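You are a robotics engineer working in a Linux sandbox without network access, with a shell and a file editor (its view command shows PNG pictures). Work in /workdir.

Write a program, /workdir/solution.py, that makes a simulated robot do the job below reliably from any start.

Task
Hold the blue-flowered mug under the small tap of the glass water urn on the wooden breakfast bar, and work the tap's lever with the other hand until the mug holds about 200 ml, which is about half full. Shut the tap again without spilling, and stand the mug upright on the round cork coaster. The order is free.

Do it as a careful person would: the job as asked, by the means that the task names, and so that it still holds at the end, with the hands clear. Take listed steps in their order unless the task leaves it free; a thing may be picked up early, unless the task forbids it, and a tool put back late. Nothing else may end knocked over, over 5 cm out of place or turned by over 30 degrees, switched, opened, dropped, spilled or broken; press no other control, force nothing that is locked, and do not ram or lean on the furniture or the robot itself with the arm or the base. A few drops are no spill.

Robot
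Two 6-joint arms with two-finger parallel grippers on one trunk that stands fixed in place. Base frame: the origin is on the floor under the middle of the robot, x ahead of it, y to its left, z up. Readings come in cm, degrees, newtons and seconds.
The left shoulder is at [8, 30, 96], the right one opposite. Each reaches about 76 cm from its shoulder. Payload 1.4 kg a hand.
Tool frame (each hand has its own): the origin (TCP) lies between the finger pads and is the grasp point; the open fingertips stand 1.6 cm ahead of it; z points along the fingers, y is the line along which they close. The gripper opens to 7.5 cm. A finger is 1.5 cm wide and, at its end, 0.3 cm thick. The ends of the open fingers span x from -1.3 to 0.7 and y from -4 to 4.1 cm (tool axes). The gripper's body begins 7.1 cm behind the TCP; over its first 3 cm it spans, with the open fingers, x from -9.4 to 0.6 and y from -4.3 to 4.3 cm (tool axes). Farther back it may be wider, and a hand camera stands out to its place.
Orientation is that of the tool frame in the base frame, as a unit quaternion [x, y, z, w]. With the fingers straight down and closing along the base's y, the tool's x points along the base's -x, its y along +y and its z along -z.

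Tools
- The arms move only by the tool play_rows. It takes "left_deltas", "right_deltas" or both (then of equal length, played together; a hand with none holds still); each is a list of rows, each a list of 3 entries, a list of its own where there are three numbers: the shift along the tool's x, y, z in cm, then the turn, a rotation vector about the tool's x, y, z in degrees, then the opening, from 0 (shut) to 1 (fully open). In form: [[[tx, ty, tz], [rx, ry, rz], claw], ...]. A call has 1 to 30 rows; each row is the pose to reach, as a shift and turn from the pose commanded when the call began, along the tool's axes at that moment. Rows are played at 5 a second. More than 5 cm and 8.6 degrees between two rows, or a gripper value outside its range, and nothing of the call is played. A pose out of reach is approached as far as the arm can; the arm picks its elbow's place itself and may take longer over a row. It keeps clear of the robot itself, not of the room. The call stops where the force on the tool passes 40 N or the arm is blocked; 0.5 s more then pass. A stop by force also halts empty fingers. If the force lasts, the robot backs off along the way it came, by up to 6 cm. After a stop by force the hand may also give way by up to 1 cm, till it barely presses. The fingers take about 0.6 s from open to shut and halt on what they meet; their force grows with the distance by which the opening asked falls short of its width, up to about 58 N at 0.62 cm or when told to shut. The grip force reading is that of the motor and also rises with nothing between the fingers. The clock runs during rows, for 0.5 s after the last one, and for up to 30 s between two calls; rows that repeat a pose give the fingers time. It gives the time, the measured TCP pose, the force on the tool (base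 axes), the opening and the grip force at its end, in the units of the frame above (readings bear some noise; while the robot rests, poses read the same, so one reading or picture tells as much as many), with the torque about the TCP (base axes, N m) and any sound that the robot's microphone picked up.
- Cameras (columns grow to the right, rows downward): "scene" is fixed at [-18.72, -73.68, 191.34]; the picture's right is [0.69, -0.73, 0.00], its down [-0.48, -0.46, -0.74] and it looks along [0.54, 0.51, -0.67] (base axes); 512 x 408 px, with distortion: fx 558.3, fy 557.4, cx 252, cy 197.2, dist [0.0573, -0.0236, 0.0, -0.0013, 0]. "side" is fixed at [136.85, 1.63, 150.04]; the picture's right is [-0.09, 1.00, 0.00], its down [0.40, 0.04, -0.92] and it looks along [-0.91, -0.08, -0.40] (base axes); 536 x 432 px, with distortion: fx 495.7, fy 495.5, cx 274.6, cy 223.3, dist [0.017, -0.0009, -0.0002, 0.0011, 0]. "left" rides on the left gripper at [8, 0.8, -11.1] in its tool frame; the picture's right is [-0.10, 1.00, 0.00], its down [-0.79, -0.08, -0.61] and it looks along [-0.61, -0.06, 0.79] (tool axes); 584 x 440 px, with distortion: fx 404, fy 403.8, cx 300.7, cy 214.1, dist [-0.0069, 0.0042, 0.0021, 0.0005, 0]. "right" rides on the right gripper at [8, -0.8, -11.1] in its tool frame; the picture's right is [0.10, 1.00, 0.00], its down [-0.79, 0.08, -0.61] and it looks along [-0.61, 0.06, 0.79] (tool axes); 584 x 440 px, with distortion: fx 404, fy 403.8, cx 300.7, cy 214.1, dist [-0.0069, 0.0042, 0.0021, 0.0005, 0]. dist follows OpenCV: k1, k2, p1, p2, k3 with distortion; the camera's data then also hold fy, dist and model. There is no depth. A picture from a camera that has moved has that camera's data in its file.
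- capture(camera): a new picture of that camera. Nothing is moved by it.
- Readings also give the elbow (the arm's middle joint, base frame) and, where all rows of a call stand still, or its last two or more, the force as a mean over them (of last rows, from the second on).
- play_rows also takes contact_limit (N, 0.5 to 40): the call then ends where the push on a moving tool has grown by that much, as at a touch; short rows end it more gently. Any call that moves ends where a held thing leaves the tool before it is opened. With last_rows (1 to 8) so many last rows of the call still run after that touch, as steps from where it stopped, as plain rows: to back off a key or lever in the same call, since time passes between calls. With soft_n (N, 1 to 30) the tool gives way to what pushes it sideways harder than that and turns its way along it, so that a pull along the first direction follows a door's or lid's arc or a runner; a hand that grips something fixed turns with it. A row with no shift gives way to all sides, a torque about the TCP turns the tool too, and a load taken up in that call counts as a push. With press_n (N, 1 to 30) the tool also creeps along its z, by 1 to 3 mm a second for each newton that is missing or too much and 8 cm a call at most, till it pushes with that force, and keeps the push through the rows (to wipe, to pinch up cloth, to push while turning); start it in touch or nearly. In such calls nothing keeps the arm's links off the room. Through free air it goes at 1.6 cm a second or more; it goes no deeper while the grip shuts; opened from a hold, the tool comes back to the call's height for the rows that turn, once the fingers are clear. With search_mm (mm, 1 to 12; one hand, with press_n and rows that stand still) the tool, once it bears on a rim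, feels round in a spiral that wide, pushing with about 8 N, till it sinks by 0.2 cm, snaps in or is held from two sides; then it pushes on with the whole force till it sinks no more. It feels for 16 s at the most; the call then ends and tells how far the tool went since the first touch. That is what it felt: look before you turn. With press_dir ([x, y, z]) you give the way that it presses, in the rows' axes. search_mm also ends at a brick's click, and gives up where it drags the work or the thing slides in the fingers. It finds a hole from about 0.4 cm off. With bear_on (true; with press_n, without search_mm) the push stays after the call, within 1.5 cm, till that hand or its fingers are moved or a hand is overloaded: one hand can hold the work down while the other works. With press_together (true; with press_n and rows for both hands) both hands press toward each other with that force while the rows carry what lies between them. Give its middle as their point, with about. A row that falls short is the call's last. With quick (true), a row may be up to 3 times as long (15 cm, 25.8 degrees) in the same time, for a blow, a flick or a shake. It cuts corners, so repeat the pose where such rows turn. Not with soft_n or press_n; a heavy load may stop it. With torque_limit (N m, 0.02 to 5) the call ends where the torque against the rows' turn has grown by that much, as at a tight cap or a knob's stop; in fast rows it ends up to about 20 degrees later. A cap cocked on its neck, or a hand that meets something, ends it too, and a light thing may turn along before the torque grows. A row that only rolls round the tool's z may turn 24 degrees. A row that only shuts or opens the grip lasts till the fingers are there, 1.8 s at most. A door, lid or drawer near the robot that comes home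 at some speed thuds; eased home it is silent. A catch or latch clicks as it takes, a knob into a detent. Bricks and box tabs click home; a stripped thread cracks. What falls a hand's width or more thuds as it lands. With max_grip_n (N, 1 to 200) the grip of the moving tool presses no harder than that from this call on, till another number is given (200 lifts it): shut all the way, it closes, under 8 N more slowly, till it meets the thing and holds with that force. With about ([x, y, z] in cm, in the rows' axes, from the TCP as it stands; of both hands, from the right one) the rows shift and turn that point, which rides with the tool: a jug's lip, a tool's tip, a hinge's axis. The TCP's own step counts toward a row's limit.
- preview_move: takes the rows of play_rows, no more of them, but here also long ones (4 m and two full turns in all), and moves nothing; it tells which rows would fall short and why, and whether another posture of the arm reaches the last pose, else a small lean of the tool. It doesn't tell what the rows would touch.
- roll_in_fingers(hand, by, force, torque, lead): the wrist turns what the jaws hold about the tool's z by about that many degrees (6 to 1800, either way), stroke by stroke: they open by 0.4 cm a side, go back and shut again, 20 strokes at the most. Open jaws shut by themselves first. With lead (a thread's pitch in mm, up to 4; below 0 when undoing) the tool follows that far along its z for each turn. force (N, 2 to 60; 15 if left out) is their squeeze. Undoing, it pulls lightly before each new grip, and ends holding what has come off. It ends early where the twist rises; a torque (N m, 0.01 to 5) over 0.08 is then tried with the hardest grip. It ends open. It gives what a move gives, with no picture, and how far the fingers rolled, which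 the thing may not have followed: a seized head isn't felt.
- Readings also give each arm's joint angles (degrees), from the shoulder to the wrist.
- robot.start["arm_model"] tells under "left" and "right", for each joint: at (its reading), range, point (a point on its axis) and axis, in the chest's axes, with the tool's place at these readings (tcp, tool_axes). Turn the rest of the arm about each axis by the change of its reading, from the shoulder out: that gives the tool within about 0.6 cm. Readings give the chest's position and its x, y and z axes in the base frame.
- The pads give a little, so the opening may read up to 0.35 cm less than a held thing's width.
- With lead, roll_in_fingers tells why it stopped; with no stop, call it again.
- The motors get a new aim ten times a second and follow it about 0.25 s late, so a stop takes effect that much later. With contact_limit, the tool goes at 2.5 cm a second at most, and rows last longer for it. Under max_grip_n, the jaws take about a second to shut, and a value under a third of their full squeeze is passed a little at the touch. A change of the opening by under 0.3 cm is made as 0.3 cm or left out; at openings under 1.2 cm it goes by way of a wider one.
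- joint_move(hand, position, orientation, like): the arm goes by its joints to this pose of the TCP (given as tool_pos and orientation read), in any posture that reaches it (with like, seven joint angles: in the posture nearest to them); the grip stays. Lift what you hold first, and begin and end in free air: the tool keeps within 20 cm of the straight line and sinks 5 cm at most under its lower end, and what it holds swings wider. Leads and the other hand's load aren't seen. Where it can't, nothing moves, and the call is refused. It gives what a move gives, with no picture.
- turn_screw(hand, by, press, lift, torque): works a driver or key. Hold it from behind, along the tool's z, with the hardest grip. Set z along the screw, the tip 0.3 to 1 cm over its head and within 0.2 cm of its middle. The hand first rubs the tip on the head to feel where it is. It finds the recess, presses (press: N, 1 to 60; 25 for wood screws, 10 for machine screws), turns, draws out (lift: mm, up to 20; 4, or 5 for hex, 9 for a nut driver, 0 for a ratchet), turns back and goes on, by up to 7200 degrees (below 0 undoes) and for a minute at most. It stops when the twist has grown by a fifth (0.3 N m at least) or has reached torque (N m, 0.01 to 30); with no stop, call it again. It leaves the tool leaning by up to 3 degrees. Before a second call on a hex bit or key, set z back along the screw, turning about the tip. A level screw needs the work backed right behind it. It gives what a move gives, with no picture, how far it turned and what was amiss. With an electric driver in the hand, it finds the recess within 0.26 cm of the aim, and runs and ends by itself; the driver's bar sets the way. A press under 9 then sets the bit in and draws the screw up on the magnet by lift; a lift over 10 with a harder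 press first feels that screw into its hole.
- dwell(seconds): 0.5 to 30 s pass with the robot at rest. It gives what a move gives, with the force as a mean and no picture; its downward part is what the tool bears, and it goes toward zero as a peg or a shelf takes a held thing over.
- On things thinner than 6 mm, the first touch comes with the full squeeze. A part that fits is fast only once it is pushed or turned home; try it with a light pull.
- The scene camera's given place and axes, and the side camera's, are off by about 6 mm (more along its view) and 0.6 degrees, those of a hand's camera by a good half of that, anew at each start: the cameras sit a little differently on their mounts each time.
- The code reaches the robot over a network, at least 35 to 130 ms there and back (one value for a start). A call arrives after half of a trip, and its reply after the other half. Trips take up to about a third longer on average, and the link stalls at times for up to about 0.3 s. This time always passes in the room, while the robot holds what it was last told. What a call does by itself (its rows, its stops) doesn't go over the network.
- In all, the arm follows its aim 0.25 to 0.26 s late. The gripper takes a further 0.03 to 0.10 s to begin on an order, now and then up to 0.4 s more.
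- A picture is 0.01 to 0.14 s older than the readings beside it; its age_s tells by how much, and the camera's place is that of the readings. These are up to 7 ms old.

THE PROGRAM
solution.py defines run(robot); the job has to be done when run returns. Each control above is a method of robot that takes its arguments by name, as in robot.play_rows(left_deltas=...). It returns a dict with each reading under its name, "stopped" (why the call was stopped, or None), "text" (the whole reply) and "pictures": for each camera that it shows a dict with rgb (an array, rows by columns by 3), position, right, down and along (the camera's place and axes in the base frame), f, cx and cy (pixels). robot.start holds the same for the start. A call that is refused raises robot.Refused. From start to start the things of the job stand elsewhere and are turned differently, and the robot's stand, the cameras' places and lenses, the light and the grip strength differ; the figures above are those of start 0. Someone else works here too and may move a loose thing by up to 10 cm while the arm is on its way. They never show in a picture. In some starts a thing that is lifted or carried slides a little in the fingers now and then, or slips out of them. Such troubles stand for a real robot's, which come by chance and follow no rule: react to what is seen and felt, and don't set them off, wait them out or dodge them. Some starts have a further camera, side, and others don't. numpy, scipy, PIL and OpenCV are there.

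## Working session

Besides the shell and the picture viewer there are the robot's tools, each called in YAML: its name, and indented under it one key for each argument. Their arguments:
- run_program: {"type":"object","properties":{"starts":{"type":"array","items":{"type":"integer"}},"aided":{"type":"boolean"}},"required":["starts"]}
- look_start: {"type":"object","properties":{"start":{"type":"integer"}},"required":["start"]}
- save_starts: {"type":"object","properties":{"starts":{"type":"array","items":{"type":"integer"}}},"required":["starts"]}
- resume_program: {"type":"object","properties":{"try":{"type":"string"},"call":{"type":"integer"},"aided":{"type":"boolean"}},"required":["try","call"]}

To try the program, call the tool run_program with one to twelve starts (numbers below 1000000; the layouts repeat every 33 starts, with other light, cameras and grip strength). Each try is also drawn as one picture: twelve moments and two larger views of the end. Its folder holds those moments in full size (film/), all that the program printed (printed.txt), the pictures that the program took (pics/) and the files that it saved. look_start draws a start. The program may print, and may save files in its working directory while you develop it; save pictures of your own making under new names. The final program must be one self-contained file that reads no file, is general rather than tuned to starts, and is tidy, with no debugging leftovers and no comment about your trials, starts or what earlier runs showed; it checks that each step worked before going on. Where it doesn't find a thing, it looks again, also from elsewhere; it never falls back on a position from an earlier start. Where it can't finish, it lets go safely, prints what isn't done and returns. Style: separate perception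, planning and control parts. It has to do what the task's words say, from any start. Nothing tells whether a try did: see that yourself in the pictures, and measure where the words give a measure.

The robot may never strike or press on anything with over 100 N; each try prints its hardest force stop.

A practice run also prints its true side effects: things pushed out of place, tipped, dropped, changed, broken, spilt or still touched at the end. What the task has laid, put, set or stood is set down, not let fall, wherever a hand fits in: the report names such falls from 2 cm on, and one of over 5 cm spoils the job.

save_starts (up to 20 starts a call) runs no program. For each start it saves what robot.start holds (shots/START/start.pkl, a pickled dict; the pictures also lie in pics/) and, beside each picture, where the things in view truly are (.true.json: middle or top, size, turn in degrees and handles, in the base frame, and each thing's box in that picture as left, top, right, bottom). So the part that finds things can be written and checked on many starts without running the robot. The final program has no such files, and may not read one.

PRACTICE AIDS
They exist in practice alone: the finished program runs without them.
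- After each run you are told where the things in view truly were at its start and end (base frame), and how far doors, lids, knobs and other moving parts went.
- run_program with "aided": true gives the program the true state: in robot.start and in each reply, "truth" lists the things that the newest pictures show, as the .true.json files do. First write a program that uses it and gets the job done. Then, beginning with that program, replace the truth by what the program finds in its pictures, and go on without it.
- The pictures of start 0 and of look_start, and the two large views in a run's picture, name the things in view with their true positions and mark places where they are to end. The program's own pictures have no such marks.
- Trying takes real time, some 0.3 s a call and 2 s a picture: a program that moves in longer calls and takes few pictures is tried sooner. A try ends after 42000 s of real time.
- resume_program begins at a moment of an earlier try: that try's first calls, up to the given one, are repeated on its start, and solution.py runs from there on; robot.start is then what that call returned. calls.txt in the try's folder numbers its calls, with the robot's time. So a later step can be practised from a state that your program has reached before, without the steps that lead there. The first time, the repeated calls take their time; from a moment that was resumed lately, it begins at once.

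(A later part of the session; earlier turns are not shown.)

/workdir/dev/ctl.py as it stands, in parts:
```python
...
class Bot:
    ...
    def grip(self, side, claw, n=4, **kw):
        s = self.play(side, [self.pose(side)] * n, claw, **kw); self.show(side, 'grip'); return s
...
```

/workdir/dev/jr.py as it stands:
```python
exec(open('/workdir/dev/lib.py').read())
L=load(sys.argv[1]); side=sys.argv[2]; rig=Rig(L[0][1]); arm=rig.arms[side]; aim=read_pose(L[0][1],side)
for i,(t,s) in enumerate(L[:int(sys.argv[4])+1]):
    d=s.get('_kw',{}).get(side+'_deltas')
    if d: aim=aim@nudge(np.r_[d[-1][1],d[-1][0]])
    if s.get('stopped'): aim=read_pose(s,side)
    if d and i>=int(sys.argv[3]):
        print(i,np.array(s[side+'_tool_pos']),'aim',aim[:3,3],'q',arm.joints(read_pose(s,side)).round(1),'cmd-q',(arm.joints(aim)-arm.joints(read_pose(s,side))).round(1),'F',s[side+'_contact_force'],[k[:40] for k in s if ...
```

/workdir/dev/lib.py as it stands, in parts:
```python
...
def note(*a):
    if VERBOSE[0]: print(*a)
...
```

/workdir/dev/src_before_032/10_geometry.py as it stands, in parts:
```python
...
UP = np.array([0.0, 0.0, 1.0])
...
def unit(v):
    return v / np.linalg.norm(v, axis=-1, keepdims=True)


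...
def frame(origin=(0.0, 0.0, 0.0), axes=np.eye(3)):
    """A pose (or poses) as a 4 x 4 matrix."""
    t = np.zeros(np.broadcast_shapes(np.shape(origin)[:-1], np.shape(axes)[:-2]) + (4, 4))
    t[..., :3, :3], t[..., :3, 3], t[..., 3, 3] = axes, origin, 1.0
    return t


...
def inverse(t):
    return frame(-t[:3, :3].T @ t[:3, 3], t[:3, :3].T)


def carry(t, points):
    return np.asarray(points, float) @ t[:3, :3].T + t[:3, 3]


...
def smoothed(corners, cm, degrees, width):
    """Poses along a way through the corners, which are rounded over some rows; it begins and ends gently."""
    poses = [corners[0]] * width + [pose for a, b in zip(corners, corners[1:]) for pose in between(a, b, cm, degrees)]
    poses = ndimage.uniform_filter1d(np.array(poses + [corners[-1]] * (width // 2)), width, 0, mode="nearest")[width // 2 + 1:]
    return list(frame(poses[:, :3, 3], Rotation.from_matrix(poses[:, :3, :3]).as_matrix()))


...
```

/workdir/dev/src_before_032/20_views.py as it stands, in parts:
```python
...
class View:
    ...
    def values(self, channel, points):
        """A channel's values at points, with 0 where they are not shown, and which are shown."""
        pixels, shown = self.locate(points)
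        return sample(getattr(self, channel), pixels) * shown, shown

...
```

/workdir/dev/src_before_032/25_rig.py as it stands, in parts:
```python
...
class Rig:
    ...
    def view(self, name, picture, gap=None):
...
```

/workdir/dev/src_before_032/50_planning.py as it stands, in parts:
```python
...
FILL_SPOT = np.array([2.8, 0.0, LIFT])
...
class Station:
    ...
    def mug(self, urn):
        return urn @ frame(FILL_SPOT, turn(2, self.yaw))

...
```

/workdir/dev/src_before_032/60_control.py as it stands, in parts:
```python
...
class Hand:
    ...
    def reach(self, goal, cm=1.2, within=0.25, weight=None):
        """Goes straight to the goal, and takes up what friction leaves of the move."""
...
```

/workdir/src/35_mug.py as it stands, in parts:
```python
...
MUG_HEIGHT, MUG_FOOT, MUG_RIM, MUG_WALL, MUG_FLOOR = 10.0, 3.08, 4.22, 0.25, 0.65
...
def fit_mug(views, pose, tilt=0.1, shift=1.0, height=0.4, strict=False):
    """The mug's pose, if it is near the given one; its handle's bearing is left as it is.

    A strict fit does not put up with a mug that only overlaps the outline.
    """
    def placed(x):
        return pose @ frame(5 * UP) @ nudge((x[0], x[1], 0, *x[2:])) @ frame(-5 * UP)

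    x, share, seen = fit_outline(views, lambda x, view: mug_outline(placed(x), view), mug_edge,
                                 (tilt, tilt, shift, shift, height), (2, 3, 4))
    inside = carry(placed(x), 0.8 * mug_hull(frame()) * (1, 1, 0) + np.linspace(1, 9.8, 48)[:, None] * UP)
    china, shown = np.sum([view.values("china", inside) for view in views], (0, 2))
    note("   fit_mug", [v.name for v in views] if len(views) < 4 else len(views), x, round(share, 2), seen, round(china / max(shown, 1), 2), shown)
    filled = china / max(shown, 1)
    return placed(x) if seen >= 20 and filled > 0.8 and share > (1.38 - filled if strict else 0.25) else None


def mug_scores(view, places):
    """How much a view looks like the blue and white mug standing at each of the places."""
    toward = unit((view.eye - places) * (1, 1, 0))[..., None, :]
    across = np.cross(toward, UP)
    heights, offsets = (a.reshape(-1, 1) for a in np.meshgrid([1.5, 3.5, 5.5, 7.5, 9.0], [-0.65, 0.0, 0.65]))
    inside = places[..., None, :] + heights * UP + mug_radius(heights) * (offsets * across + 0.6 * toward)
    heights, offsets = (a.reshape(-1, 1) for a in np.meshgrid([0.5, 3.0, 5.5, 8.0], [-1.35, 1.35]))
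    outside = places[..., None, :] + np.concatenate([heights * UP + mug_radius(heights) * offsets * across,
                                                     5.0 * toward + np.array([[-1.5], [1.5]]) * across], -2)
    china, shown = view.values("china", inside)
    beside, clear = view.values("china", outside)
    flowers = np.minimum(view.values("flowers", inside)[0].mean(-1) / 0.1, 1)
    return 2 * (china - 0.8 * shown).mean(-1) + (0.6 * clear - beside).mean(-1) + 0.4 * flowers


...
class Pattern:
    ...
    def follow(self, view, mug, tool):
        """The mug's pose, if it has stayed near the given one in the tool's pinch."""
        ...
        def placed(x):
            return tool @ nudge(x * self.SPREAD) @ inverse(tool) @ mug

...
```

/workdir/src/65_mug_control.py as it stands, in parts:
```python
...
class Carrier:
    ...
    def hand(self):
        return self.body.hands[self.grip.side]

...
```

```bash
cd /workdir; cat src/65_mug_control.py src/67_tap_control.py src/70_job.py
```

```text
# =====================================================================
# Control: handling the mug
# =====================================================================

MUG_WEIGHT, WATER_WEIGHT = 2.3, 0.0098  # N, and N per ml
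EMPTY_GAP, WIDEST_GAP = 0.12, 1.8  # the fingers' gap on the mug or the lever lies between these


class Carrier:
    """Takes, carries and sets down the mug, handing it on by way of the bar where one grip will not do."""

    def __init__(self, body):
        self.body, self.scene = body, body.scene
        self.grip = self.pattern = None
        self.in_hand = None  # the mug's pose in the holding tool's frame
        self.floor = None  # the bar's height as the holding hand finds it
        self.water = 0.0

    @property
    def hand(self):
        return self.body.hands[self.grip.side]

    @property
    def weight(self):
        return MUG_WEIGHT + WATER_WEIGHT * self.water

    def off_coaster(self, mug):
        return np.linalg.norm((mug[:3, 3] - self.scene.coaster)[:2])

    def ground(self, mug):
        """The height of the coaster over the bar, if the mug is above it."""
        return COASTER_HEIGHT * (self.off_coaster(mug) < COASTER_RADIUS + MUG_FOOT)

    def lifted(self, mug):
        """The mug's pose, upright and just clear of the bar and of the coaster if that is near."""
        near = self.off_coaster(mug) < COASTER_RADIUS + MUG_FOOT + 3
        return frame((*mug[:2, 3], self.floor + LIFT + COASTER_HEIGHT * near), turn(2, bearing(mug[:3, 0])))

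    def sight(self, side, handle=False):
        """Measures the standing mug with a hand's camera; returns how far it is from where it was expected."""
        view = self.body.look(side)
        mug = fit_mug([view], self.scene.mug, shift=1.3, height=0.5, strict=True)
        if mug is None:
            raise Trouble("the mug is not where it was")
        if handle:
            turned = with_handle([view] + self.body.fixed_looks(), mug, trust=0.25)
            mug = mug if turned is None else turned
        far, angle = apart(mug, self.scene.mug)
        self.scene.mug = mug
        return far, angle

    def pick_up(self, grip):
        body, hand = self.body, self.body.hands[grip.side]
        body.rest(other(grip.side))
        hand.opening = OPENING
        body.go(grip.side, hand.arm.attainable(grip.short_of(self.scene.mug @ grip.tool(), STAND_OFF)))
        if self.sight(grip.side, handle=True)[1] > 20:
            raise Trouble("the mug's handle is not where it was")
        for _ in range(3):
            hand.reach(grip.short_of(self.scene.mug @ grip.tool(), HOVER), within=0.4)
            if self.sight(grip.side)[0] < 0.7:
                break
        else:
            raise Trouble("the mug does not keep its place")
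        mug = self.scene.mug
        self.grip, self.in_hand, self.floor = grip, inverse(grip.tool()), mug[2, 3] - self.ground(mug)
        hand.reach(mug @ grip.tool(), cm=0.7)
        if not EMPTY_GAP < hand.fingers(0.0) < WIDEST_GAP:
            raise Trouble("the fingers missed the mug")
        view = body.look(grip.side)
        seated = fit_mug([view], mug, tilt=2.0 if grip.flank else 0.1, shift=0.4, height=0.15)
        mug = mug if seated is None else seated
        self.in_hand, self.pattern = inverse(hand.pose) @ mug, Pattern(view, mug)
        hand.centre = carry(self.in_hand, (0.3, 0, 4.5))
        hand.reach(shifted(hand.goal, LIFT * UP), cm=0.3, within=0.5, weight=self.weight)
        self.check_hold()

    def check_hold(self):
        """Measures how the mug lies in the fingers now."""
        hand = self.hand
        mug = self.pattern.follow(self.body.look(hand.side), hand.pose @ self.in_hand, hand.pose)
        if mug is None or hand.gap < EMPTY_GAP or apart(mug @ self.grip.tool(), hand.pose)[1] > 14:
            raise Trouble("the mug has slipped")
        self.scene.mug, self.in_hand = mug, inverse(hand.pose) @ mug

    def hold_at(self, mug):
        """Brings the held mug to a nearby pose."""
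        self.hand.reach(mug @ inverse(self.in_hand), cm=0.6, within=0.35, weight=self.weight)
        self.scene.mug = self.hand.pose @ self.in_hand

    def carry_along(self, poses):
        """Carries the mug low over the bar and checks the hold on the way, more often when there is water in it."""
        corners = [self.hand.goal @ self.in_hand] + [self.lifted(pose) for pose in poses]
        way = [pose for a, b in zip(corners, corners[1:]) for pose in between(a, b, 2.0, 8.0)]
        for piece in np.array_split(way, np.ceil(len(way) / (3 if self.water else 7))):
            piece = smoothed([self.hand.goal @ self.in_hand, *piece], 1.1, 4.1, 5)
            self.hand.follow([pose @ inverse(self.in_hand) for pose in piece])
            self.check_hold()
        self.hold_at(corners[-1])

    def set_down(self):
        """Lowers the mug till it bears its own weight, lets go and draws back."""
        if self.grip is None:
            return
        hand, grip = self.hand, self.grip
        if hand.opening == 0 and hand.gap > EMPTY_GAP:
            mug = hand.goal @ self.in_hand
            self.scene.mug = frame((*mug[:2, 3], self.floor + self.ground(mug)), turn(2, bearing(mug[:3, 0])))
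            hand.follow(smoothed([hand.goal, self.scene.mug @ inverse(self.in_hand)], 0.35, 2.0, 3))
            hand.follow([shifted(hand.goal, -0.2 * UP)] * 6, weight=0.0)
        self.grip, hand.weight = None, 0.0
        hand.fingers(OPENING)
        hand.follow(smoothed([hand.goal] + [grip.short_of(hand.pose, cm) for cm in (1.0, STAND_OFF)], 1.0, 4.0, 1))

    def bring(self, goal, grip=None):
        """Carries the mug to the goal pose: held with the grip, or else held in any way in which it can be set down there."""
        for _ in range(8):
            roadmap = Roadmap(self.body.rig.arms, self.scene, goal[:3, 3], self.water > 0)
            ends = roadmap.standing[1]
            if grip:
                ends = roadmap.nodes(grip)[1, np.abs(wrap(roadmap.yaws - bearing(goal[:3, 0]))) < 15]
            first_grip, poses, arrives = roadmap.first_leg(self.grip, ends)
            if self.grip is None:
                self.pick_up(first_grip)
            if arrives and grip:
                poses[-1] = goal
            self.carry_along(poses[1:] or poses)
            if arrives:
                return
            self.set_down()
            self.sight(first_grip.side, handle=True)
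        raise Trouble("the mug does not get there")

    def coaster_in(self, view):
        """Where the coaster is, measured against the mug in the same picture."""
        scene = self.scene
        mug = fit_mug([view], scene.mug, tilt=1.0, shift=1.3, height=1.1)
        if mug is None:
            return None
        view.cover(mug_hull(mug), np.linalg.norm(mug[:3, 3] - view.eye) - MUG_RIM)
        skew = (mug - scene.mug)[:3, 3]
        top = self.floor + COASTER_HEIGHT if self.grip else scene.mug[2, 3]
        coaster = fit_coaster([view], np.r_[scene.coaster[:2], top] + skew, 1.3)
        return None if coaster is None else coaster - skew

    def sight_coaster(self, free_sides):
        """Looks for the coaster under the mug, then anywhere on the bar; returns how far the mug is from its middle."""
        body, scene = self.body, self.scene
        hand_views = (body.look(side) for side in free_sides for _ in body.visit(side, scene.coaster + 3 * UP, 32.0, 42.0, 3))
        fixed_views = (body.look(name) for name in body.fixed_cameras)
        coaster = next((c for c in map(self.coaster_in, itertools.chain(hand_views, fixed_views)) if c is not None), None)
        scene.coaster = search(body, find_coaster, scene.coaster, free_sides) if coaster is None else coaster
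        return self.off_coaster(scene.mug)

    def stand_on_coaster(self):
        body, scene = self.body, self.scene
        nearer_first = sorted(SIDES, key=lambda side: np.linalg.norm(body.hands[side].arm.base - scene.coaster))
        for _ in range(5):
            if self.grip is None and self.off_coaster(scene.mug) < COASTER_RADIUS:
                if self.sight_coaster(nearer_first) < COASTER_RADIUS - MUG_FOOT:
                    return
            self.bring(frame(scene.coaster))
            helper = other(self.grip.side)
            near = self.sight_coaster([helper]) < 3.0
            body.rest(helper)
            if near:
                self.check_hold()
                self.hold_at(self.lifted(frame(scene.coaster, scene.mug[:3, :3])))
                self.set_down()
        raise Trouble("the mug does not stand well on the coaster")

    def find_mug_again(self):
        self.scene.mug = search(self.body, find_mug, carry(self.scene.mug, (0, 0, 5)), SIDES)


# =====================================================================
# Control: working the tap
# =====================================================================

TARGET, TOLERANCE = 200.0, 10.0
FIRST_POUR, BLIND_POUR = 100.0, 45.0
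DEAD_ANGLE = 3.0  # no water runs below this
USUAL_FLOW = 0.31  # ml a second for each degree beyond it
STOP_TWIST = 0.4  # N m, clearly more than the lever's friction


class Filler:
    """Fills the held mug in a few pours, looking at the water and learning the flow between them."""

    def __init__(self, carrier):
        self.carrier, self.body, self.scene = carrier, carrier.body, carrier.scene
        self.urn = self.scene.urn  # as the lever hand's camera sees it
        self.station = None
        self.dose = 0.0  # degrees beyond the dead angle, times seconds
        self.flow = USUAL_FLOW
        self.on_lever = self.tap_lost = False

    @property
    def hand(self):
        return self.body.hands[other(self.station.grip.side)]

    def inspect(self):
        """Looks at the tap and the mug together and brings the mug under the spout; returns the lever's angle and the water seen."""
        body, carrier, side = self.body, self.carrier, self.hand.side
        carrier.check_hold()
        if abs(self.scene.mug[2, 3] - carrier.lifted(self.scene.mug)[2, 3]) > 0.5:
            carrier.hold_at(carrier.lifted(self.scene.mug))
        for _ in body.visit(side, carry(self.scene.mug, MUG_HEIGHT * UP), 24.0, 50.0, 5):
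            for _ in range(3):
                view = body.look(side)
                urn, mug = fit_urn([view], self.urn), fit_mug([view], self.scene.mug, tilt=2.0, shift=1.3, height=1.1)
                if urn is None or mug is None:
                    break
                self.urn = urn
                error = (carry(urn, FILL_SPOT) - mug[:3, 3]) * (1, 1, 0)
                if np.linalg.norm(error) < 0.8:
                    return lever_angle(view, urn), water_in(view, mug)
                carrier.hold_at(carrier.lifted(shifted(self.scene.mug, error)))
        self.tap_lost = True
        raise Trouble("the mug is not seen under the tap")

    def take_lever(self, angle):
        hand = self.hand
        hand.opening = 3.0
        self.body.go(hand.side, drawn_back(self.station.lever(self.urn, angle), 4.5))
        urn = fit_urn([self.body.look(hand.side)], self.urn, turned=0.7, shift=0.5, height=0.4)
        self.urn = self.urn if urn is None else urn
        grasp = self.station.lever(self.urn, angle)
        hand.reach(drawn_back(grasp, 3.5), within=0.4)
        self.on_lever = True
        hand.reach(grasp, cm=0.8, within=0.3)
        if not EMPTY_GAP < hand.fingers(0.0) < WIDEST_GAP:
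            self.tap_lost = True
            raise Trouble("the fingers missed the lever")

    def leave_lever(self):
        if self.on_lever:
            self.hand.fingers(3.0)
            self.hand.follow(between(self.hand.goal, drawn_back(self.hand.goal, 5.0), 1.0, 4.0))
            self.on_lever = False

    def heading(self):
        """The hand's heading, counted from the shut lever's."""
        return wrap(bearing(self.hand.pose[:3, 2]) - bearing(-self.urn[:3, 0]))

    def swing(self, start, end, rows):
        self.hand.follow([self.station.lever(self.urn, angle) for angle in np.linspace(start, end, rows + 1)[1:]])

    def shut(self, stop, lag):
        """Turns the lever back to the given heading, and on till its stop is felt; returns the time when the flow ended."""
        ended = self.body.clock
        for extra in (1.5, 2.7, 3.9, 5.1):
            now = self.heading()
            with suppress(Trouble):
                self.swing(now, stop - lag - extra, max(int((now - stop) / 7), 0) + 2)
            if now > stop + DEAD_ANGLE:
                ended = self.body.clock
            if self.heading() < stop + 0.7 and self.hand.twist > STOP_TWIST:
                break
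        return ended

    def pour(self, volume):
        """Opens the tap for as long as the volume takes, while the holding arm takes up the weight."""
        body, carrier, holder = self.body, self.carrier, self.carrier.hand
        self.take_lever(0.0)
        carrier.check_hold()
        stop = self.heading()
        angle = asked = float(np.clip(DEAD_ANGLE + volume / self.flow / 2.5, 10.0, self.station.angle))
        rows, opened = int(asked / 7) + 2, body.clock
        try:
            self.swing(0.0, asked, rows)
            opened, angle = body.clock, self.heading() - stop
            flow = self.flow * max(angle - DEAD_ANGLE, 0.4 * asked)
            while (left := volume / flow - (body.clock - opened) - rows * ROW - CALL_END) > CALL_END and holder.gap > EMPTY_GAP:
                count = int(np.clip(round((left - CALL_END) / ROW), 1, 20))
                poured = flow * (body.clock - opened + count * ROW + CALL_END + rows * ROW / 2)
                holder.follow([holder.goal] * count, carrier.weight + WATER_WEIGHT * poured)
        finally:
            ended = self.shut(stop, float(np.clip(asked - angle, 0.0, 3.0)))
            dose = max(angle - DEAD_ANGLE, 0.0) * (ended - opened)
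            self.dose += dose
            carrier.water += self.flow * dose
        self.leave_lever()

    def fill(self):
        body, carrier, scene = self.body, self.carrier, self.scene
        if self.tap_lost:
            self.urn = scene.urn = search(body, find_urn, carry(scene.urn, SPOUT), SIDES)
            self.tap_lost = False
        self.station = plan_station(body.rig.arms, scene)
        body.rest(self.hand.side)
        carrier.bring(self.station.mug(scene.urn), self.station.grip)
        shut_look = 0.0  # the angle at which the lever is seen when it is on its stop
        for _ in range(10):
            angle, water = self.inspect()
            if self.dose and angle > shut_look + DEAD_ANGLE + 1:
                self.take_lever(angle)
                self.shut(self.heading() - angle + shut_look, 1.0)
                self.leave_lever()
                shut_look += 1.0
                continue
            if not self.dose:
                shut_look = np.clip(angle, 0.0, DEAD_ANGLE)
            seen = water is not None and 0.4 < water / max(carrier.water, 1.0) < 2.5
            if seen:
                carrier.water, self.flow = water, water / self.dose
            if carrier.water > TARGET - TOLERANCE:
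                body.rest(self.hand.side)
                return
            missing = TARGET - carrier.water
            self.pour(missing if seen else min(missing, BLIND_POUR if self.dose else FIRST_POUR))
        raise Trouble("the mug does not fill")


# =====================================================================
# The job
# =====================================================================

ATTEMPTS = 12


def withdraw(body, carrier, filler):
    """Leaves the lever, sets the mug down if it is held, and takes both hands away, as far as each of these works."""
    steps = [filler.leave_lever, carrier.set_down] + [partial(body.rest, side) for side in SIDES]
    for step in steps:
        for _ in range(3):
            with suppress(Trouble):
                step()
                break


def run(robot):
    body = Body(robot)
    try:
        survey(body)
    except Trouble as trouble:
        print(f"Nothing is done, as {trouble}.")
        return
    carrier = Carrier(body)
    filler = Filler(carrier)
    todo = [("fill the mug", filler.fill), ("stand it on the coaster", carrier.stand_on_coaster)]
    for attempt in range(ATTEMPTS):
        try:
            if attempt:
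                carrier.find_mug_again()
            while todo:
                todo[0][1]()
                todo.pop(0)
        except Trouble as trouble:
            print(f"Could not {todo[0][0]} this time, as {trouble}.")
        withdraw(body, carrier, filler)
        if not todo:
            print(f"The mug stands on the coaster with about {carrier.water:.0f} ml of water.")
            return
    print("Not done: " + "; ".join(name for name, _ in todo) + ".")
```

```bash
cd /workdir; cat dev/t67.py; echo ------; cat dev/mocks.sh; echo ------; ls runs/032 | head -30; dev/o.sh 2>/dev/null | head -3; cat dev/o.sh
```

```text
exec(open('/workdir/dev/lib.py').read())
import re
LAST=[]
def note(*a): LAST[:]=a
rows=[]
for name in runs('02[5-9]*')+runs('03*'):
    try: t=open(f'/workdir/runs/{name}/out.txt').read(); J=job_views(name)
    except Exception as e: continue
    if 'calibrate' not in t: continue
    # looks that belong to sight: a look followed by fit_mug and then handle/sight/PRINT not where
    lines=t.split('\n'); want=set()
    for k,l in enumerate(lines):
        m=re.match(r'  #(\d+) \S+ look (left|right)',l)
        if m:
            for l2 in lines[k+1:k+12]:
                if re.search(r'look (left|right)|check_hold|inspect|coaster_in|find_mug|fingers|reach',l2): break
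                if re.search(r'\] sight |not where it was',l2): want.add(int(m[1])); break
    for v,mug,co,urn,T in J:
        if v.i not in want: continue
        x=None
        def placed(x): return mug @ frame(5 * UP) @ nudge((x[0], x[1], 0, *x[2:])) @ frame(-5 * UP)
        r=fit_mug([v],mug,shift=1.3,height=0.5); _,_,x,share,seen,china,shown=LAST
        M=placed(x); tm=true_mug(T)
        err=np.linalg.norm((M-tm)[:2,3])
        inside = carry(M, 0.8 * mug_hull(frame()) * (1, 1, 0) + np.linspace(1, 9.8, 48)[:, None] * UP); c,sh=v.values('china',inside); alt=[np.minimum(c/k,1).sum()/max(sh.sum(),1) for k in (0.6,0.4,0.2)]
        rows.append((name,v.i,err,share,seen,china,*alt)); continue
        g=grid(np.arange(-12,12.1,1.0),np.arange(-12,12.1,1.0)); P=g+M[:3,3]; P[...,2]=mug[2,3]+0.2
        s=mug_scores(v,P); d=np.linalg.norm(g,axis=-1)
        rows.append((name,v.i,err,share,seen,china,s[d<2.5].max(),s[d>4].max(),np.linalg.norm((P.reshape(-1,3)[s.argmax()]-M[:3,3])[:2]),r is not None))
pickle.dump(rows,open('t61.pkl','wb'))
print(len(rows))

f=lambda r:'%s %d err %.1f share %.2f seen %d china %.2f  %.2f %.2f %.2f'%r
bad=[r for r in rows if r[2]>4.5 or (r[0]=='029_start109' and r[1]>50)]
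print('FALSE'); [print(f(r)) for r in sorted(bad,key=lambda r:-r[3]-r[7])[:14]]
good=[r for r in rows if r not in bad]
print('TRUE lowest sum'); [print(f(r)) for r in sorted(good,key=lambda r:r[3]+r[5])[:12]]
print('TRUE lowest china'); [print(f(r)) for r in sorted(good,key=lambda r:r[5])[:8]]
------
#!/bin/bash
# mocks.sh flags... : run all layouts in two halves, show only the odd ones
cd /workdir/dev; K=$(python3 -c "import pickle;print(*sorted(pickle.load(open('scenes.pkl','rb'))))"); A=$(echo $K | tr ' ' '\n' | awk 'NR%2'); B=$(echo $K | tr ' ' '\n' | awk 'NR%2==0')
OMP_NUM_THREADS=1 python3 mock.py $A "$@" > m1.txt 2>&1 & OMP_NUM_THREADS=1 python3 mock.py $B "$@" > m2.txt 2>&1; wait
cat m1.txt m2.txt | grep -v "^The mug stands\|held thing left\|not where it was" | uniq | awk '/^[0-9]+ [0-9]+s/ { if (odd || /\(/) print; else { s=$1":"; for(i=11;i<=NF && $i !~ /{/;i++) s=s $i; all=all " " s }; odd=0; next } { print; odd=1 } END { print all }' | cut -c1-600
------
 station (1.3089746299363503, Station(grip='left', pitch=65, flank=0, heading=180.0), yaw=-75.0, pitch=80, angle=35))
 legs 239 [('r', 50, -1, 285, [54.0, -17.0], 112), ('l', 65, 0, 180, [57.0, -13.0], 112)]
#25 [43.4] pick_up 'right', pitch=50, flank=-1, heading=285.0)
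#!/bin/bash
# dev/o.sh run [from [count]] : compact log after the survey
sed -n '/station (/,$p' /workdir/runs/$1*/out.txt | grep -v "look scene\|look side\|^left_\|^right_\|^chest\|look left$\|look right$\|fit_mug \['s\|__init__\| reach " | sed 's/  */ /g; s/TRUE mug/T/; s/ lever -\?0.0$//; s/\[ /[/g; s/Grip(side=//; s/floor [0-9.]* //' | cut -c1-170 | tail -n +${2:-1} | head -${3:-400}ls: cannot access 'runs/032': No such file or directory
```

```bash
cd /workdir; cp -r src dev/src_before_033; ls runs | tail -12; python3 - <<'E'
import re
p='src/35_mug.py'; s=open(p).read()
old=s[s.index("    china, shown = np.sum([view.values(\"china\", inside)"):s.index("def mug_scores")]
new='''    china, shown = np.concatenate([view.values("china", inside) for view in views], 1)
    filled = np.minimum(china / 0.4, 1).sum() / max(shown.sum(), 1)
    note("   fit_mug", [v.name for v in views] if len(views) < 4 else len(views), x, round(share, 2), seen, round(filled, 2), shown.sum())
    return placed(x) if seen >= 20 and filled > (0.92 if strict else 0.85) and share > (0.44 if strict else 0.25) else None


'''
s=s.replace(old,new); open(p,'w').write(s)
p='src/65_mug_control.py'; s=open(p).read()
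s=s.replace('''    def sight(self, side, handle=False):''','''    def tool_for(self, mug):
        """The tool's pose for one of the held mug, which is left to lean where levelling it would bring the hand's camera down."""
        fingers = (mug @ inverse(self.in_hand))[:3, 2]
        excess = max(np.degrees(np.arccos(-fingers[2])) - FLATTEST_PITCH[bool(self.grip.flank)], 0.0)
        lean = Rotation.from_rotvec(excess * unit(np.cross(UP, fingers)), degrees=True).as_matrix()
        return frame(mug[:3, 3] + MUG_FOOT * np.sin(np.radians(excess)) * UP, lean @ mug[:3, :3]) @ inverse(self.in_hand)

    def sight(self, side, handle=False):''')
s=s.replace("self.hand.reach(mug @ inverse(self.in_hand), cm=0.6","self.hand.reach(self.tool_for(mug), cm=0.6")
s=s.replace("self.hand.follow([pose @ inverse(self.in_hand) for pose in piece])","self.hand.follow([self.tool_for(pose) for pose in piece])")
s=s.replace("smoothed([hand.goal, self.scene.mug @ inverse(self.in_hand)], 0.35","smoothed([hand.goal, self.tool_for(self.scene.mug)], 0.35")
s=s.replace("FLATTEST_PITCH[bool(self.grip.flank)]","max(self.grip.pitch, 65) - 5")
open(p,'w').write(s)
p='src/67_tap_control.py'; s=open(p).read()
s=s.replace("error = (carry(urn, FILL_SPOT) - mug[:3, 3]) * (1, 1, 0)","error = (carry(urn, FILL_SPOT) - carry(mug, MUG_HEIGHT * UP)) * (1, 1, 0)")
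open(p,'w').write(s)
E
diff -r dev/src_before_033 src; dev/mk.sh; cat dev/lib.py | head -60
```

```text
031_start141
031_start143
032_start140
032_start145
032_start146
032_start149
032_start151
032_start153
032_start155
032_start161
032_start162
032_start163
diff -r dev/src_before_033/35_mug.py src/35_mug.py
49,52c49,52
<     china, shown = np.sum([view.values("china", inside) for view in views], (0, 2))
<     note("   fit_mug", [v.name for v in views] if len(views) < 4 else len(views), x, round(share, 2), seen, round(china / max(shown, 1), 2), shown)
<     filled = china / max(shown, 1)
<     return placed(x) if seen >= 20 and filled > 0.8 and share > (1.38 - filled if strict else 0.25) else None
---
>     china, shown = np.concatenate([view.values("china", inside) for view in views], 1)
>     filled = np.minimum(china / 0.4, 1).sum() / max(shown.sum(), 1)
>     note("   fit_mug", [v.name for v in views] if len(views) < 4 else len(views), x, round(share, 2), seen, round(filled, 2), shown.sum())
>     return placed(x) if seen >= 20 and filled > (0.92 if strict else 0.85) and share > (0.44 if strict else 0.25) else None
diff -r dev/src_before_033/65_mug_control.py src/65_mug_control.py
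40a41,47
>     def tool_for(self, mug):
>         """The tool's pose for one of the held mug, which is left to lean where levelling it would bring the hand's camera down."""
>         fingers = (mug @ inverse(self.in_hand))[:3, 2]
>         excess = max(np.degrees(np.arccos(-fingers[2])) - max(self.grip.pitch, 65) - 5, 0.0)
>         lean = Rotation.from_rotvec(excess * unit(np.cross(UP, fingers)), degrees=True).as_matrix()
>         return frame(mug[:3, 3] + MUG_FOOT * np.sin(np.radians(excess)) * UP, lean @ mug[:3, :3]) @ inverse(self.in_hand)
> 
90c97
<         self.hand.reach(mug @ inverse(self.in_hand), cm=0.6, within=0.35, weight=self.weight)
---
>         self.hand.reach(self.tool_for(mug), cm=0.6, within=0.35, weight=self.weight)
99c106
<             self.hand.follow([pose @ inverse(self.in_hand) for pose in piece])
---
>             self.hand.follow([self.tool_for(pose) for pose in piece])
111c118
<             hand.follow(smoothed([hand.goal, self.scene.mug @ inverse(self.in_hand)], 0.35, 2.0, 3))
---
>             hand.follow(smoothed([hand.goal, self.tool_for(self.scene.mug)], 0.35, 2.0, 3))
diff -r dev/src_before_033/67_tap_control.py src/67_tap_control.py
42c42
<                 error = (carry(urn, FILL_SPOT) - mug[:3, 3]) * (1, 1, 0)
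---
>                 error = (carry(urn, FILL_SPOT) - carry(mug, MUG_HEIGHT * UP)) * (1, 1, 0)
import glob,sys,pickle,json,time
sys.path.insert(0,'/workdir/dev')
for f in sorted(glob.glob('/workdir/src/*.py')): exec(compile(open(f).read(),f,'exec'))
VERBOSE=[False]
def note(*a):
    if VERBOSE[0]: print(*a)
from sheet import load,sheet
np.set_printoptions(precision=2,suppress=True,linewidth=170)
def tool_of(s,side): return frame(s[side+'_tool_pos'],Rotation.from_quat(s[side+'_orientation']).as_matrix())
def last(L,i): return next(s for _,s in L[i::-1] if 'clock' in s and 'left_tool_pos' in s)
def truth(L,i=None): return {t['name']:t for _,s in L[:None if i is None else i+1] for t in s.get('truth') or []}
def views_of(L,idx,rig):
    V=[]
    for i in idx:
        s=L[i][1]
        for c,p in s['pictures'].items():
            if i==0 and c in SIDES: continue
            v=rig.view(c,p,last(L,i).get(c+'_finger_gap')); v.i=i; V.append(v)
    return V
def circ(c, r, z, n=90):
    a = np.linspace(0, 2 * np.pi, n); return np.c_[c[0] + r * np.cos(a), c[1] + r * np.sin(a), np.full(n, z)]
def draw(im, v, X, col, k=1, off=(0, 0), dots=0):
    uv = (v.project(X) - off + .5) * k - .5
    if dots:
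        for u in uv.reshape(-1,2): cv2.circle(im, tuple(np.round(u * 16).astype(int)), int(16*dots), col, -1, cv2.LINE_AA, 4)
    else: cv2.polylines(im, [np.round(uv * 16).astype(np.int32)], False, col, 1, cv2.LINE_AA, 4)
def mug_axis(t): return np.array(t['centre']) - 2.0 * level(t['yaw'])
import os
def calibrated(name, upto=23, redo=False):
    L=load(name); rig=Rig(L[0][1]); f=f'/workdir/dev/cache/{name}.pkl'; os.makedirs('/workdir/dev/cache',exist_ok=True)
    idx=[i for i in range(min(upto,len(L))) if L[i][1]['pictures']]
    if redo or not os.path.exists(f):
        V=views_of(L,idx,rig); pairs=pickle.load(open(f,'rb'))[2] if os.path.exists(f) else matched_sights(V); rig.n=rig.calibrate(V,pairs)
        pickle.dump(({s:rig.arms[s].offsets for s in SIDES},rig.mounts,pairs),open(f,'wb'))
    off,rig.mounts,rig.pairs=pickle.load(open(f,'rb'))
    for s in SIDES: rig.arms[s].offsets=off[s]
    return L,rig,views_of(L,idx,rig)
def runs(pat): return [os.path.basename(r) for r in sorted(glob.glob('/workdir/runs/'+pat))]
def truth_urn(T):
    if 'water filter urn tap' in T:
        t=T['water filter urn tap']; p=np.array(t['pivot']); d=bearing(np.array(t['handles'][0])-p)-t['now']; d=round(d/45)*45
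    elif 'water filter urn' in T:
        t=T['water filter urn']; d=t['yaw']-90; p=np.array(t['centre'])+10*level(d)
    else: return None
    return frame((p[0],p[1],95),turn(2,float(d)))
def job_views(name, cams=SIDES):
    """(view, mug, coaster, urn as the program thought before the look, truth) for each look after the survey"""
    L=load(name); st=pickle.load(open(f'/workdir/runs/{name}/rig.pkl','rb')); rig=Rig(L[0][1]); rig.mounts=st['mounts']; out=[]
    for s in SIDES: rig.arms[s].offsets=st['off'][s]
    for i,cam,pose,sc,balls in st['marks']:
        if sc is None or cam not in cams: continue
        v=View(cam,L[i][1]['pictures'][cam]); v.i=i; v.pose=pose; v.run=name
        if cam in SIDES:
            v.gap=last(L,i)[cam+'_finger_gap']; v.tool=pose@inverse(rig.camera(cam))
            for part in gripper_hulls(v.gap): v.cover(carry(v.tool,part),0.0,12)
        for s in SIDES:
            if s!=cam: v.cover_balls(*balls[s])
        hide_behind_urn(v,sc[2]); out.append((v,*sc,truth(L,i)))
    return out
def true_mug(T):
```

```bash
cd /workdir; cd dev; python3 jr.py 032_start140 left 305 316 2>&1 | tail -30; python3 jr.py 032_start140 right 305 316 2>&1 | tail -30; grep -n "STOP" -B12 -A12 ../runs/032_start140/out.txt | cut -c1-220
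```

```text
306 [ 62.76   6.82 104.5 ] aim [ 64.33   6.55 109.77] q [-26.7  32.7  58.1  22.9  19.3 -10.1] cmd-q [ 0.3 -1.  -2.4 -6.4  0.2  0.6] F [-6.7, 3.6, -5.1] []
308 [ 67.04  11.44 105.05] aim [ 68.21  11.18 110.78] q [-18.1  34.5  59.   13.4   5.1  -2. ] cmd-q [ 0.1 -1.1 -2.7 -5.9 -0.1  0.2] F [-6.9, 2.2, -6.4] []
310 [ 69.84  14.36 105.42] aim [ 70.96  14.2  111.19] q [-12.6  39.2  51.1  15.9  -4.8   1.3] cmd-q [ 0.2 -1.  -2.8 -5.9 -0.6  0.4] F [-8.3, 1.3, -5.8] []
312 [ 69.84  14.39 105.44] aim [ 70.86  14.25 111.3 ] q [-12.6  39.2  51.1  15.9  -4.9   1.3] cmd-q [ 0.2 -1.4 -2.1 -6.5 -0.4  0.3] F [-5.4, 0.2, -5.3] []
313 [ 69.7   14.4  105.25] aim [ 70.44  14.34 112.07] q [-12.6  39.2  50.9  16.7  -5.    1.3] cmd-q [ 0.1 -2.5 -1.7 -6.6 -0.3  0.5] F [-4.2, 0.2, -6.7] []
314 [ 69.09  14.47 103.73] aim [ 69.09  14.47 103.73] q [-12.7  39.3  51.4  19.4  -4.9   1.6] cmd-q [0. 0. 0. 0. 0. 0.] F [-2.4, 0.0, -1.1] []
315 [ 68.87  14.54 103.51] aim [ 68.61  14.62 104.14] q [-12.7  37.4  57.5  12.5  -4.9   1.4] cmd-q [ 0.1 -1.   0.5  0.1 -0.3 -0.1] F [5.3, -1.0, 0.8] []
316 [ 68.91  14.55 103.47] aim [ 68.64  14.61 103.74] q [-12.7  37.4  57.6  12.2  -4.8   1.5] cmd-q [ 0.1 -0.8  0.7 -0.  -0.4 -0.2] F [4.6, -0.7, 1.4] []
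328-  #213 [342.6] look right TRUE mug [62.58 -0.01 95.  ] yaw -147.0 tilt 0 lever -0.0
329-   fit_mug ['right'] [ 0.    0.   -0.39  0.34 -0.05] 0.72 64 0.88 46.0
330-  #213 [342.6] sight [62.99 -0.1  95.1 ] yaw -146 tilt 0.0
331-  #214 [344.7] reach right err [-0.18 -0.06  0.06] 0.3 trim [-0.56  0.   -0.27  0.52 -0.11  0.21]
332-  #215 [346.1] fingers right 0.0 gap 0.75 F [-4.4, -1.8, -0.9] off [-0.16 -0.01  0.04]
333-  #216 [346.1] look right TRUE mug [62.56 -0.08 95.  ] yaw -146.0 tilt 0 lever -0.0
334-   fit_mug ['right'] [ 0.01  0.    0.05 -0.26  0.04] 0.67 70 0.86 34.0
335-  #218 [349.1] reach right err [-0.12 -0.06 -0.19] 0.6 trim [-0.68  0.   -0.27 -0.48  0.31  0.02]
336-  #219 [349.1] look right TRUE mug [62.74  0.35 96.8 ] yaw -145.0 tilt 1 lever -0.0
337-   pattern [-0.74  0.37 -0.07 -0.    0.03 -0.  ] 1.0 833
338-  #219 [349.1] check_hold [62.62  0.15 96.42] yaw -145 tilt 1.1 floor 95.10 in hand [-0.04 -0.35 -0.03] [-0.57 -0.33  0.71]
339-#219 [349.1] carry_along
340:STOP 220 stopped in row 10 (right hand): the held thing left the tool; the commanded pose is now the measured one
341-PRINT Could not stand it on the coaster this time, as a move ended early (stopped in row 10 (right hand): the held thing left the tool; the commanded pose is now the measured one).
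342-#220 [351.9] set_down
343-  #221 [353.1] fingers right 4.4 gap 4.37 F [-0.7, -1.6, -0.7] off [-0.02 -0.07 -0.15]
344-#224 [361.4] find_mug_again
345-  #226 [365.6] look left TRUE mug [59.8   0.63 95.  ] yaw -179.0 tilt 0 lever -0.0
346-  #229 [374.1] look right TRUE mug [59.8   0.63 95.  ] yaw -179.0 tilt 0 lever -0.0
347-  #231 [378.5] look scene TRUE mug [59.8   0.63 95.  ] yaw -179.0 tilt 0
348-  #232 [378.5] look side TRUE mug [59.8   0.63 95.  ] yaw -179.0 tilt 0
349-   find_mug 3.83
350-   fit_mug 4 [ 0.   -0.   -0.12  0.17  0.34] 0.63 257 1.0 144.0
351-   fit_mug ['left'] [-0.   -0.   -0.84  0.2  -0.02] 0.79 82 1.0 48.0
352-   fit_mug ['right'] [ 0.01 -0.    0.17  0.11  0.  ] 0.89 88 1.0 48.0
--
372-  #240 [389.3] reach left err [-0.06 -0.04 -0.06] 0.3 trim [-0.44  0.18 -0.63  0.63  0.3  -0.81]
373-  #241 [390.7] fingers left 0.0 gap 0.78 F [-4.4, 3.1, 1.1] off [ 0.07 -0.17  0.11]
374-  #242 [390.7] look left TRUE mug [59.8   0.44 95.1 ] yaw -176.0 tilt 1 lever -0.0
375-   fit_mug ['left'] [ 0.    0.   -0.21 -0.2   0.03] 0.56 70 0.96 38.0
376-  #244 [393.7] reach left err [ 0.15 -0.15  0.34] 0.6 trim [-0.22 -0.25 -0.94  0.31  0.3  -0.81]
377-  #245 [393.7] look left TRUE mug [59.9  0.1 96.4] yaw -177.0 tilt 7 lever -0.0
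378-   pattern [ 0.83  6.37  0.05  0.1  -0.    0.03] 0.98 840
379-  #245 [393.7] check_hold [58.21  0.85 96.26] yaw -179 tilt 6.2 floor 95.17 in hand [ 0.7  -0.26 -0.88] [-0.06 -6.57 -1.1 ]
380-#245 [393.7] carry_along
381-  #247 [396.4] look left TRUE mug [63.1   0.14 97.6 ] yaw -176.0 tilt 3 lever -0.0
382-   pattern [-0.19  3.13 -0.13  0.03  0.    0.  ] 0.99 840
383-  #247 [396.4] check_hold [61.7   0.89 97.39] yaw -177 tilt 2.5 floor 95.17 in hand [ 1.13 -0.28 -1.2 ] [ 0.02 -9.7  -0.87]
384:STOP 248 stopped in row 6 (left hand): the held thing left the tool; the commanded pose is now the measured one
385-PRINT Could not stand it on the coaster this time, as a move ended early (stopped in row 6 (left hand): the held thing left the tool; the commanded pose is now the measured one).
386-#248 [398.1] set_down
387-  #249 [399.3] fingers left 4.4 gap 4.37 F [1.1, -1.0, 1.3] off [-0.03 -0.01  0.03]
388-#252 [407.9] find_mug_again
389-  #254 [412.2] look left TRUE mug [61.33  1.12 95.  ] yaw -165.0 tilt 0 lever -0.0
390-  #257 [420.7] look right TRUE mug [61.33  1.12 95.  ] yaw -165.0 tilt 0 lever -0.0
391-  #259 [425.0] look scene TRUE mug [61.33  1.12 95.  ] yaw -165.0 tilt 0
392-  #260 [425.0] look side TRUE mug [61.33  1.12 95.  ] yaw -165.0 tilt 0
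393-   find_mug 4.12
394-   fit_mug 4 [-0.    0.   -0.04  0.56  0.27] 0.66 260 0.98 144.0
395-   fit_mug ['left'] [-0.    0.   -0.8   0.18  0.06] 0.77 83 1.0 48.0
396-   fit_mug ['right'] [ 0.   -0.    0.07  0.05  0.09] 0.9 83 1.0 48.0
--
413-  #267 [434.4] look left TRUE mug [61.33  1.12 95.  ] yaw -165.0 tilt 0 lever -0.0
414-   fit_mug ['left'] [ 0.    0.   -0.22 -0.14 -0.03] 0.63 60 0.97 43.0
415-  #267 [434.4] sight [60.24  1.49 95.19] yaw -164 tilt 0.0
416-  #271 [439.4] reach left err [ 0.02  0.02 -0.13] 0.3 trim [ 0.    0.33 -0.74  0.67 -0.28 -0.27]
417-  #272 [440.8] fingers left 0.0 gap 0.78 F [-0.2, -0.5, 0.0] off [-0.04 -0.01 -0.19]
418-  #273 [440.8] look left TRUE mug [61.33  1.12 95.  ] yaw -165.0 tilt 0 lever -0.0
419-   fit_mug ['left'] [ 0.    0.   -0.18  0.02  0.02] 0.53 68 0.94 36.0
420-  #274 [442.8] reach left err [-0.16 -0.07 -0.39] 0.7 trim [ 0.    0.33 -0.74  0.67 -0.28 -0.27]
421-  #275 [442.8] look left TRUE mug [61.32  1.15 95.9 ] yaw -164.0 tilt 8 lever -0.0
422-   pattern [-0.53  6.83  0.04  0.09  0.05  0.07] 0.99 796
423-  #275 [442.8] check_hold [59.42  1.37 95.73] yaw -164 tilt 7.3 floor 95.19 in hand [ 0.56 -0.12 -0.61] [-0.45 -6.62  0.29]
424-#275 [442.8] carry_along
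425:STOP 276 stopped in row 7 (left hand): the held thing left the tool; the commanded pose is now the measured one
426-PRINT Could not stand it on the coaster this time, as a move ended early (stopped in row 7 (left hand): the held thing left the tool; the commanded pose is now the measured one).
427-#276 [445.4] set_down
428-  #277 [446.7] fingers left 4.4 gap 4.34 F [-0.5, 0.2, -1.5] off [-0.01 -0.02  0.01]
429-#280 [455.3] find_mug_again
430-  #282 [459.6] look left TRUE mug [61.75  1.25 95.  ] yaw -167.0 tilt 0 lever -0.0
431-  #285 [468.1] look right TRUE mug [61.75  1.25 95.  ] yaw -167.0 tilt 0 lever -0.0
432-  #287 [472.4] look scene TRUE mug [61.75  1.25 95.  ] yaw -167.0 tilt 0
433-  #288 [472.4] look side TRUE mug [61.75  1.25 95.  ] yaw -167.0 tilt 0
434-   find_mug 4.17
435-   fit_mug 4 [-0.   -0.   -0.29  0.12  0.31] 0.63 271 0.98 144.0
436-   fit_mug ['left'] [-0.    0.   -0.81  0.15 -0.06] 0.78 88 1.0 48.0
437-   fit_mug ['right'] [ 0.   -0.    0.07  0.05 -0.01] 0.91 88 1.0 48.0
--
466-  #305 [492.8] look left TRUE mug [65.6   2.37 96.1 ] yaw 179.0 tilt 0 lever -0.0
467-   pattern [ 0.24 -0.57 -0.08 -0.02  0.   -0.  ] 0.98 828
468-  #305 [492.8] check_hold [64.4   3.29 96.07] yaw 179 tilt 0.4 floor 95.22 in hand [ 0.09 -0.17 -0.04] [-0.5  -0.19 -0.  ]
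469-  #307 [495.4] look left TRUE mug [69.1  6.2 96.3] yaw 177.0 tilt 5 lever -0.0
470-   pattern [ 0.28  4.72 -0.01  0.   -0.    0.  ] 0.97 828
471-  #307 [495.4] check_hold [67.58  7.04 96.  ] yaw 177 tilt 5.2 floor 95.22 in hand [ 0.67 -0.13 -0.53] [-0.37 -4.91 -0.27]
472-  #309 [498.3] look left TRUE mug [73.56  9.82 97.1 ] yaw 169.0 tilt 0 lever -0.0
473-   pattern [-0.06  0.48  0.11  0.   -0.01 -0.01] 0.97 828
474-  #309 [498.3] check_hold [72.39 10.75 96.73] yaw 169 tilt 0.9 floor 95.22 in hand [ 0.74 -0.14 -0.58] [-0.49 -5.39 -0.25]
475-  #311 [500.6] look left TRUE mug [76.32 12.15 97.4 ] yaw 164.0 tilt 0 lever -0.0
476-   pattern [ 0.03  0.08  0.02 -0.   -0.01  0.01] 0.97 828
477-  #311 [500.6] check_hold [75.18 13.02 97.09] yaw 164 tilt 0.4 floor 95.22 in hand [ 0.74 -0.13 -0.59] [-0.5  -5.47 -0.29]
478:STOP 314 stopped in row 2 (left hand): the arm was blocked; the commanded pose is now the measured one
479-PRINT Could not stand it on the coaster this time, as a move ended early (stopped in row 2 (left hand): the arm was blocked; the commanded pose is now the measured one).
480-#314 [504.0] set_down
481-  #317 [508.3] fingers left 4.4 gap 4.42 F [3.8, -0.6, 1.1] off [ 0.49 -0.06  0.81]
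482-#320 [516.0] find_mug_again
483-  #322 [520.2] look left TRUE mug [75.62 12.45 95.7 ] yaw 164.0 tilt 0 lever -0.0
484-  #325 [529.3] look right TRUE mug [75.62 12.45 95.7 ] yaw 164.0 tilt 0 lever -0.0
485-  #327 [534.2] look scene TRUE mug [75.62 12.45 95.7 ] yaw 164.0 tilt 0
486-  #328 [534.2] look side TRUE mug [75.62 12.45 95.7 ] yaw 164.0 tilt 0
487-   find_mug 4.29
488-   fit_mug 4 [-0.01 -0.01  0.31  0.48  0.1 ] 0.45 305 0.99 169.0
489-   fit_mug ['left'] [-0.    0.   -0.35 -0.09  0.21] 0.58 88 1.0 48.0
490-   fit_mug ['right'] [-0.   -0.    0.39  0.32  0.76] 0.8 86 1.0 48.0
```

```bash
cd /workdir/dev; cat jr.py; grep -l "blocked" ../runs/0[23]*/out.txt
```

```text
exec(open('/workdir/dev/lib.py').read())
L=load(sys.argv[1]); side=sys.argv[2]; rig=Rig(L[0][1]); arm=rig.arms[side]; aim=read_pose(L[0][1],side)
for i,(t,s) in enumerate(L[:int(sys.argv[4])+1]):
    d=s.get('_kw',{}).get(side+'_deltas')
    if d: aim=aim@nudge(np.r_[d[-1][1],d[-1][0]])
    if s.get('stopped'): aim=read_pose(s,side)
    if d and i>=int(sys.argv[3]):
        print(i,np.array(s[side+'_tool_pos']),'aim',aim[:3,3],'q',arm.joints(read_pose(s,side)).round(1),'cmd-q',(arm.joints(aim)-arm.joints(read_pose(s,side))).round(1),'F',s[side+'_contact_force'],[k[:40] for k in s if 'reach' in k or 'keep' in k])
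../runs/023_start68/out.txt
../runs/029_start107/out.txt
../runs/030_start107/out.txt
../runs/032_start140/out.txt
```

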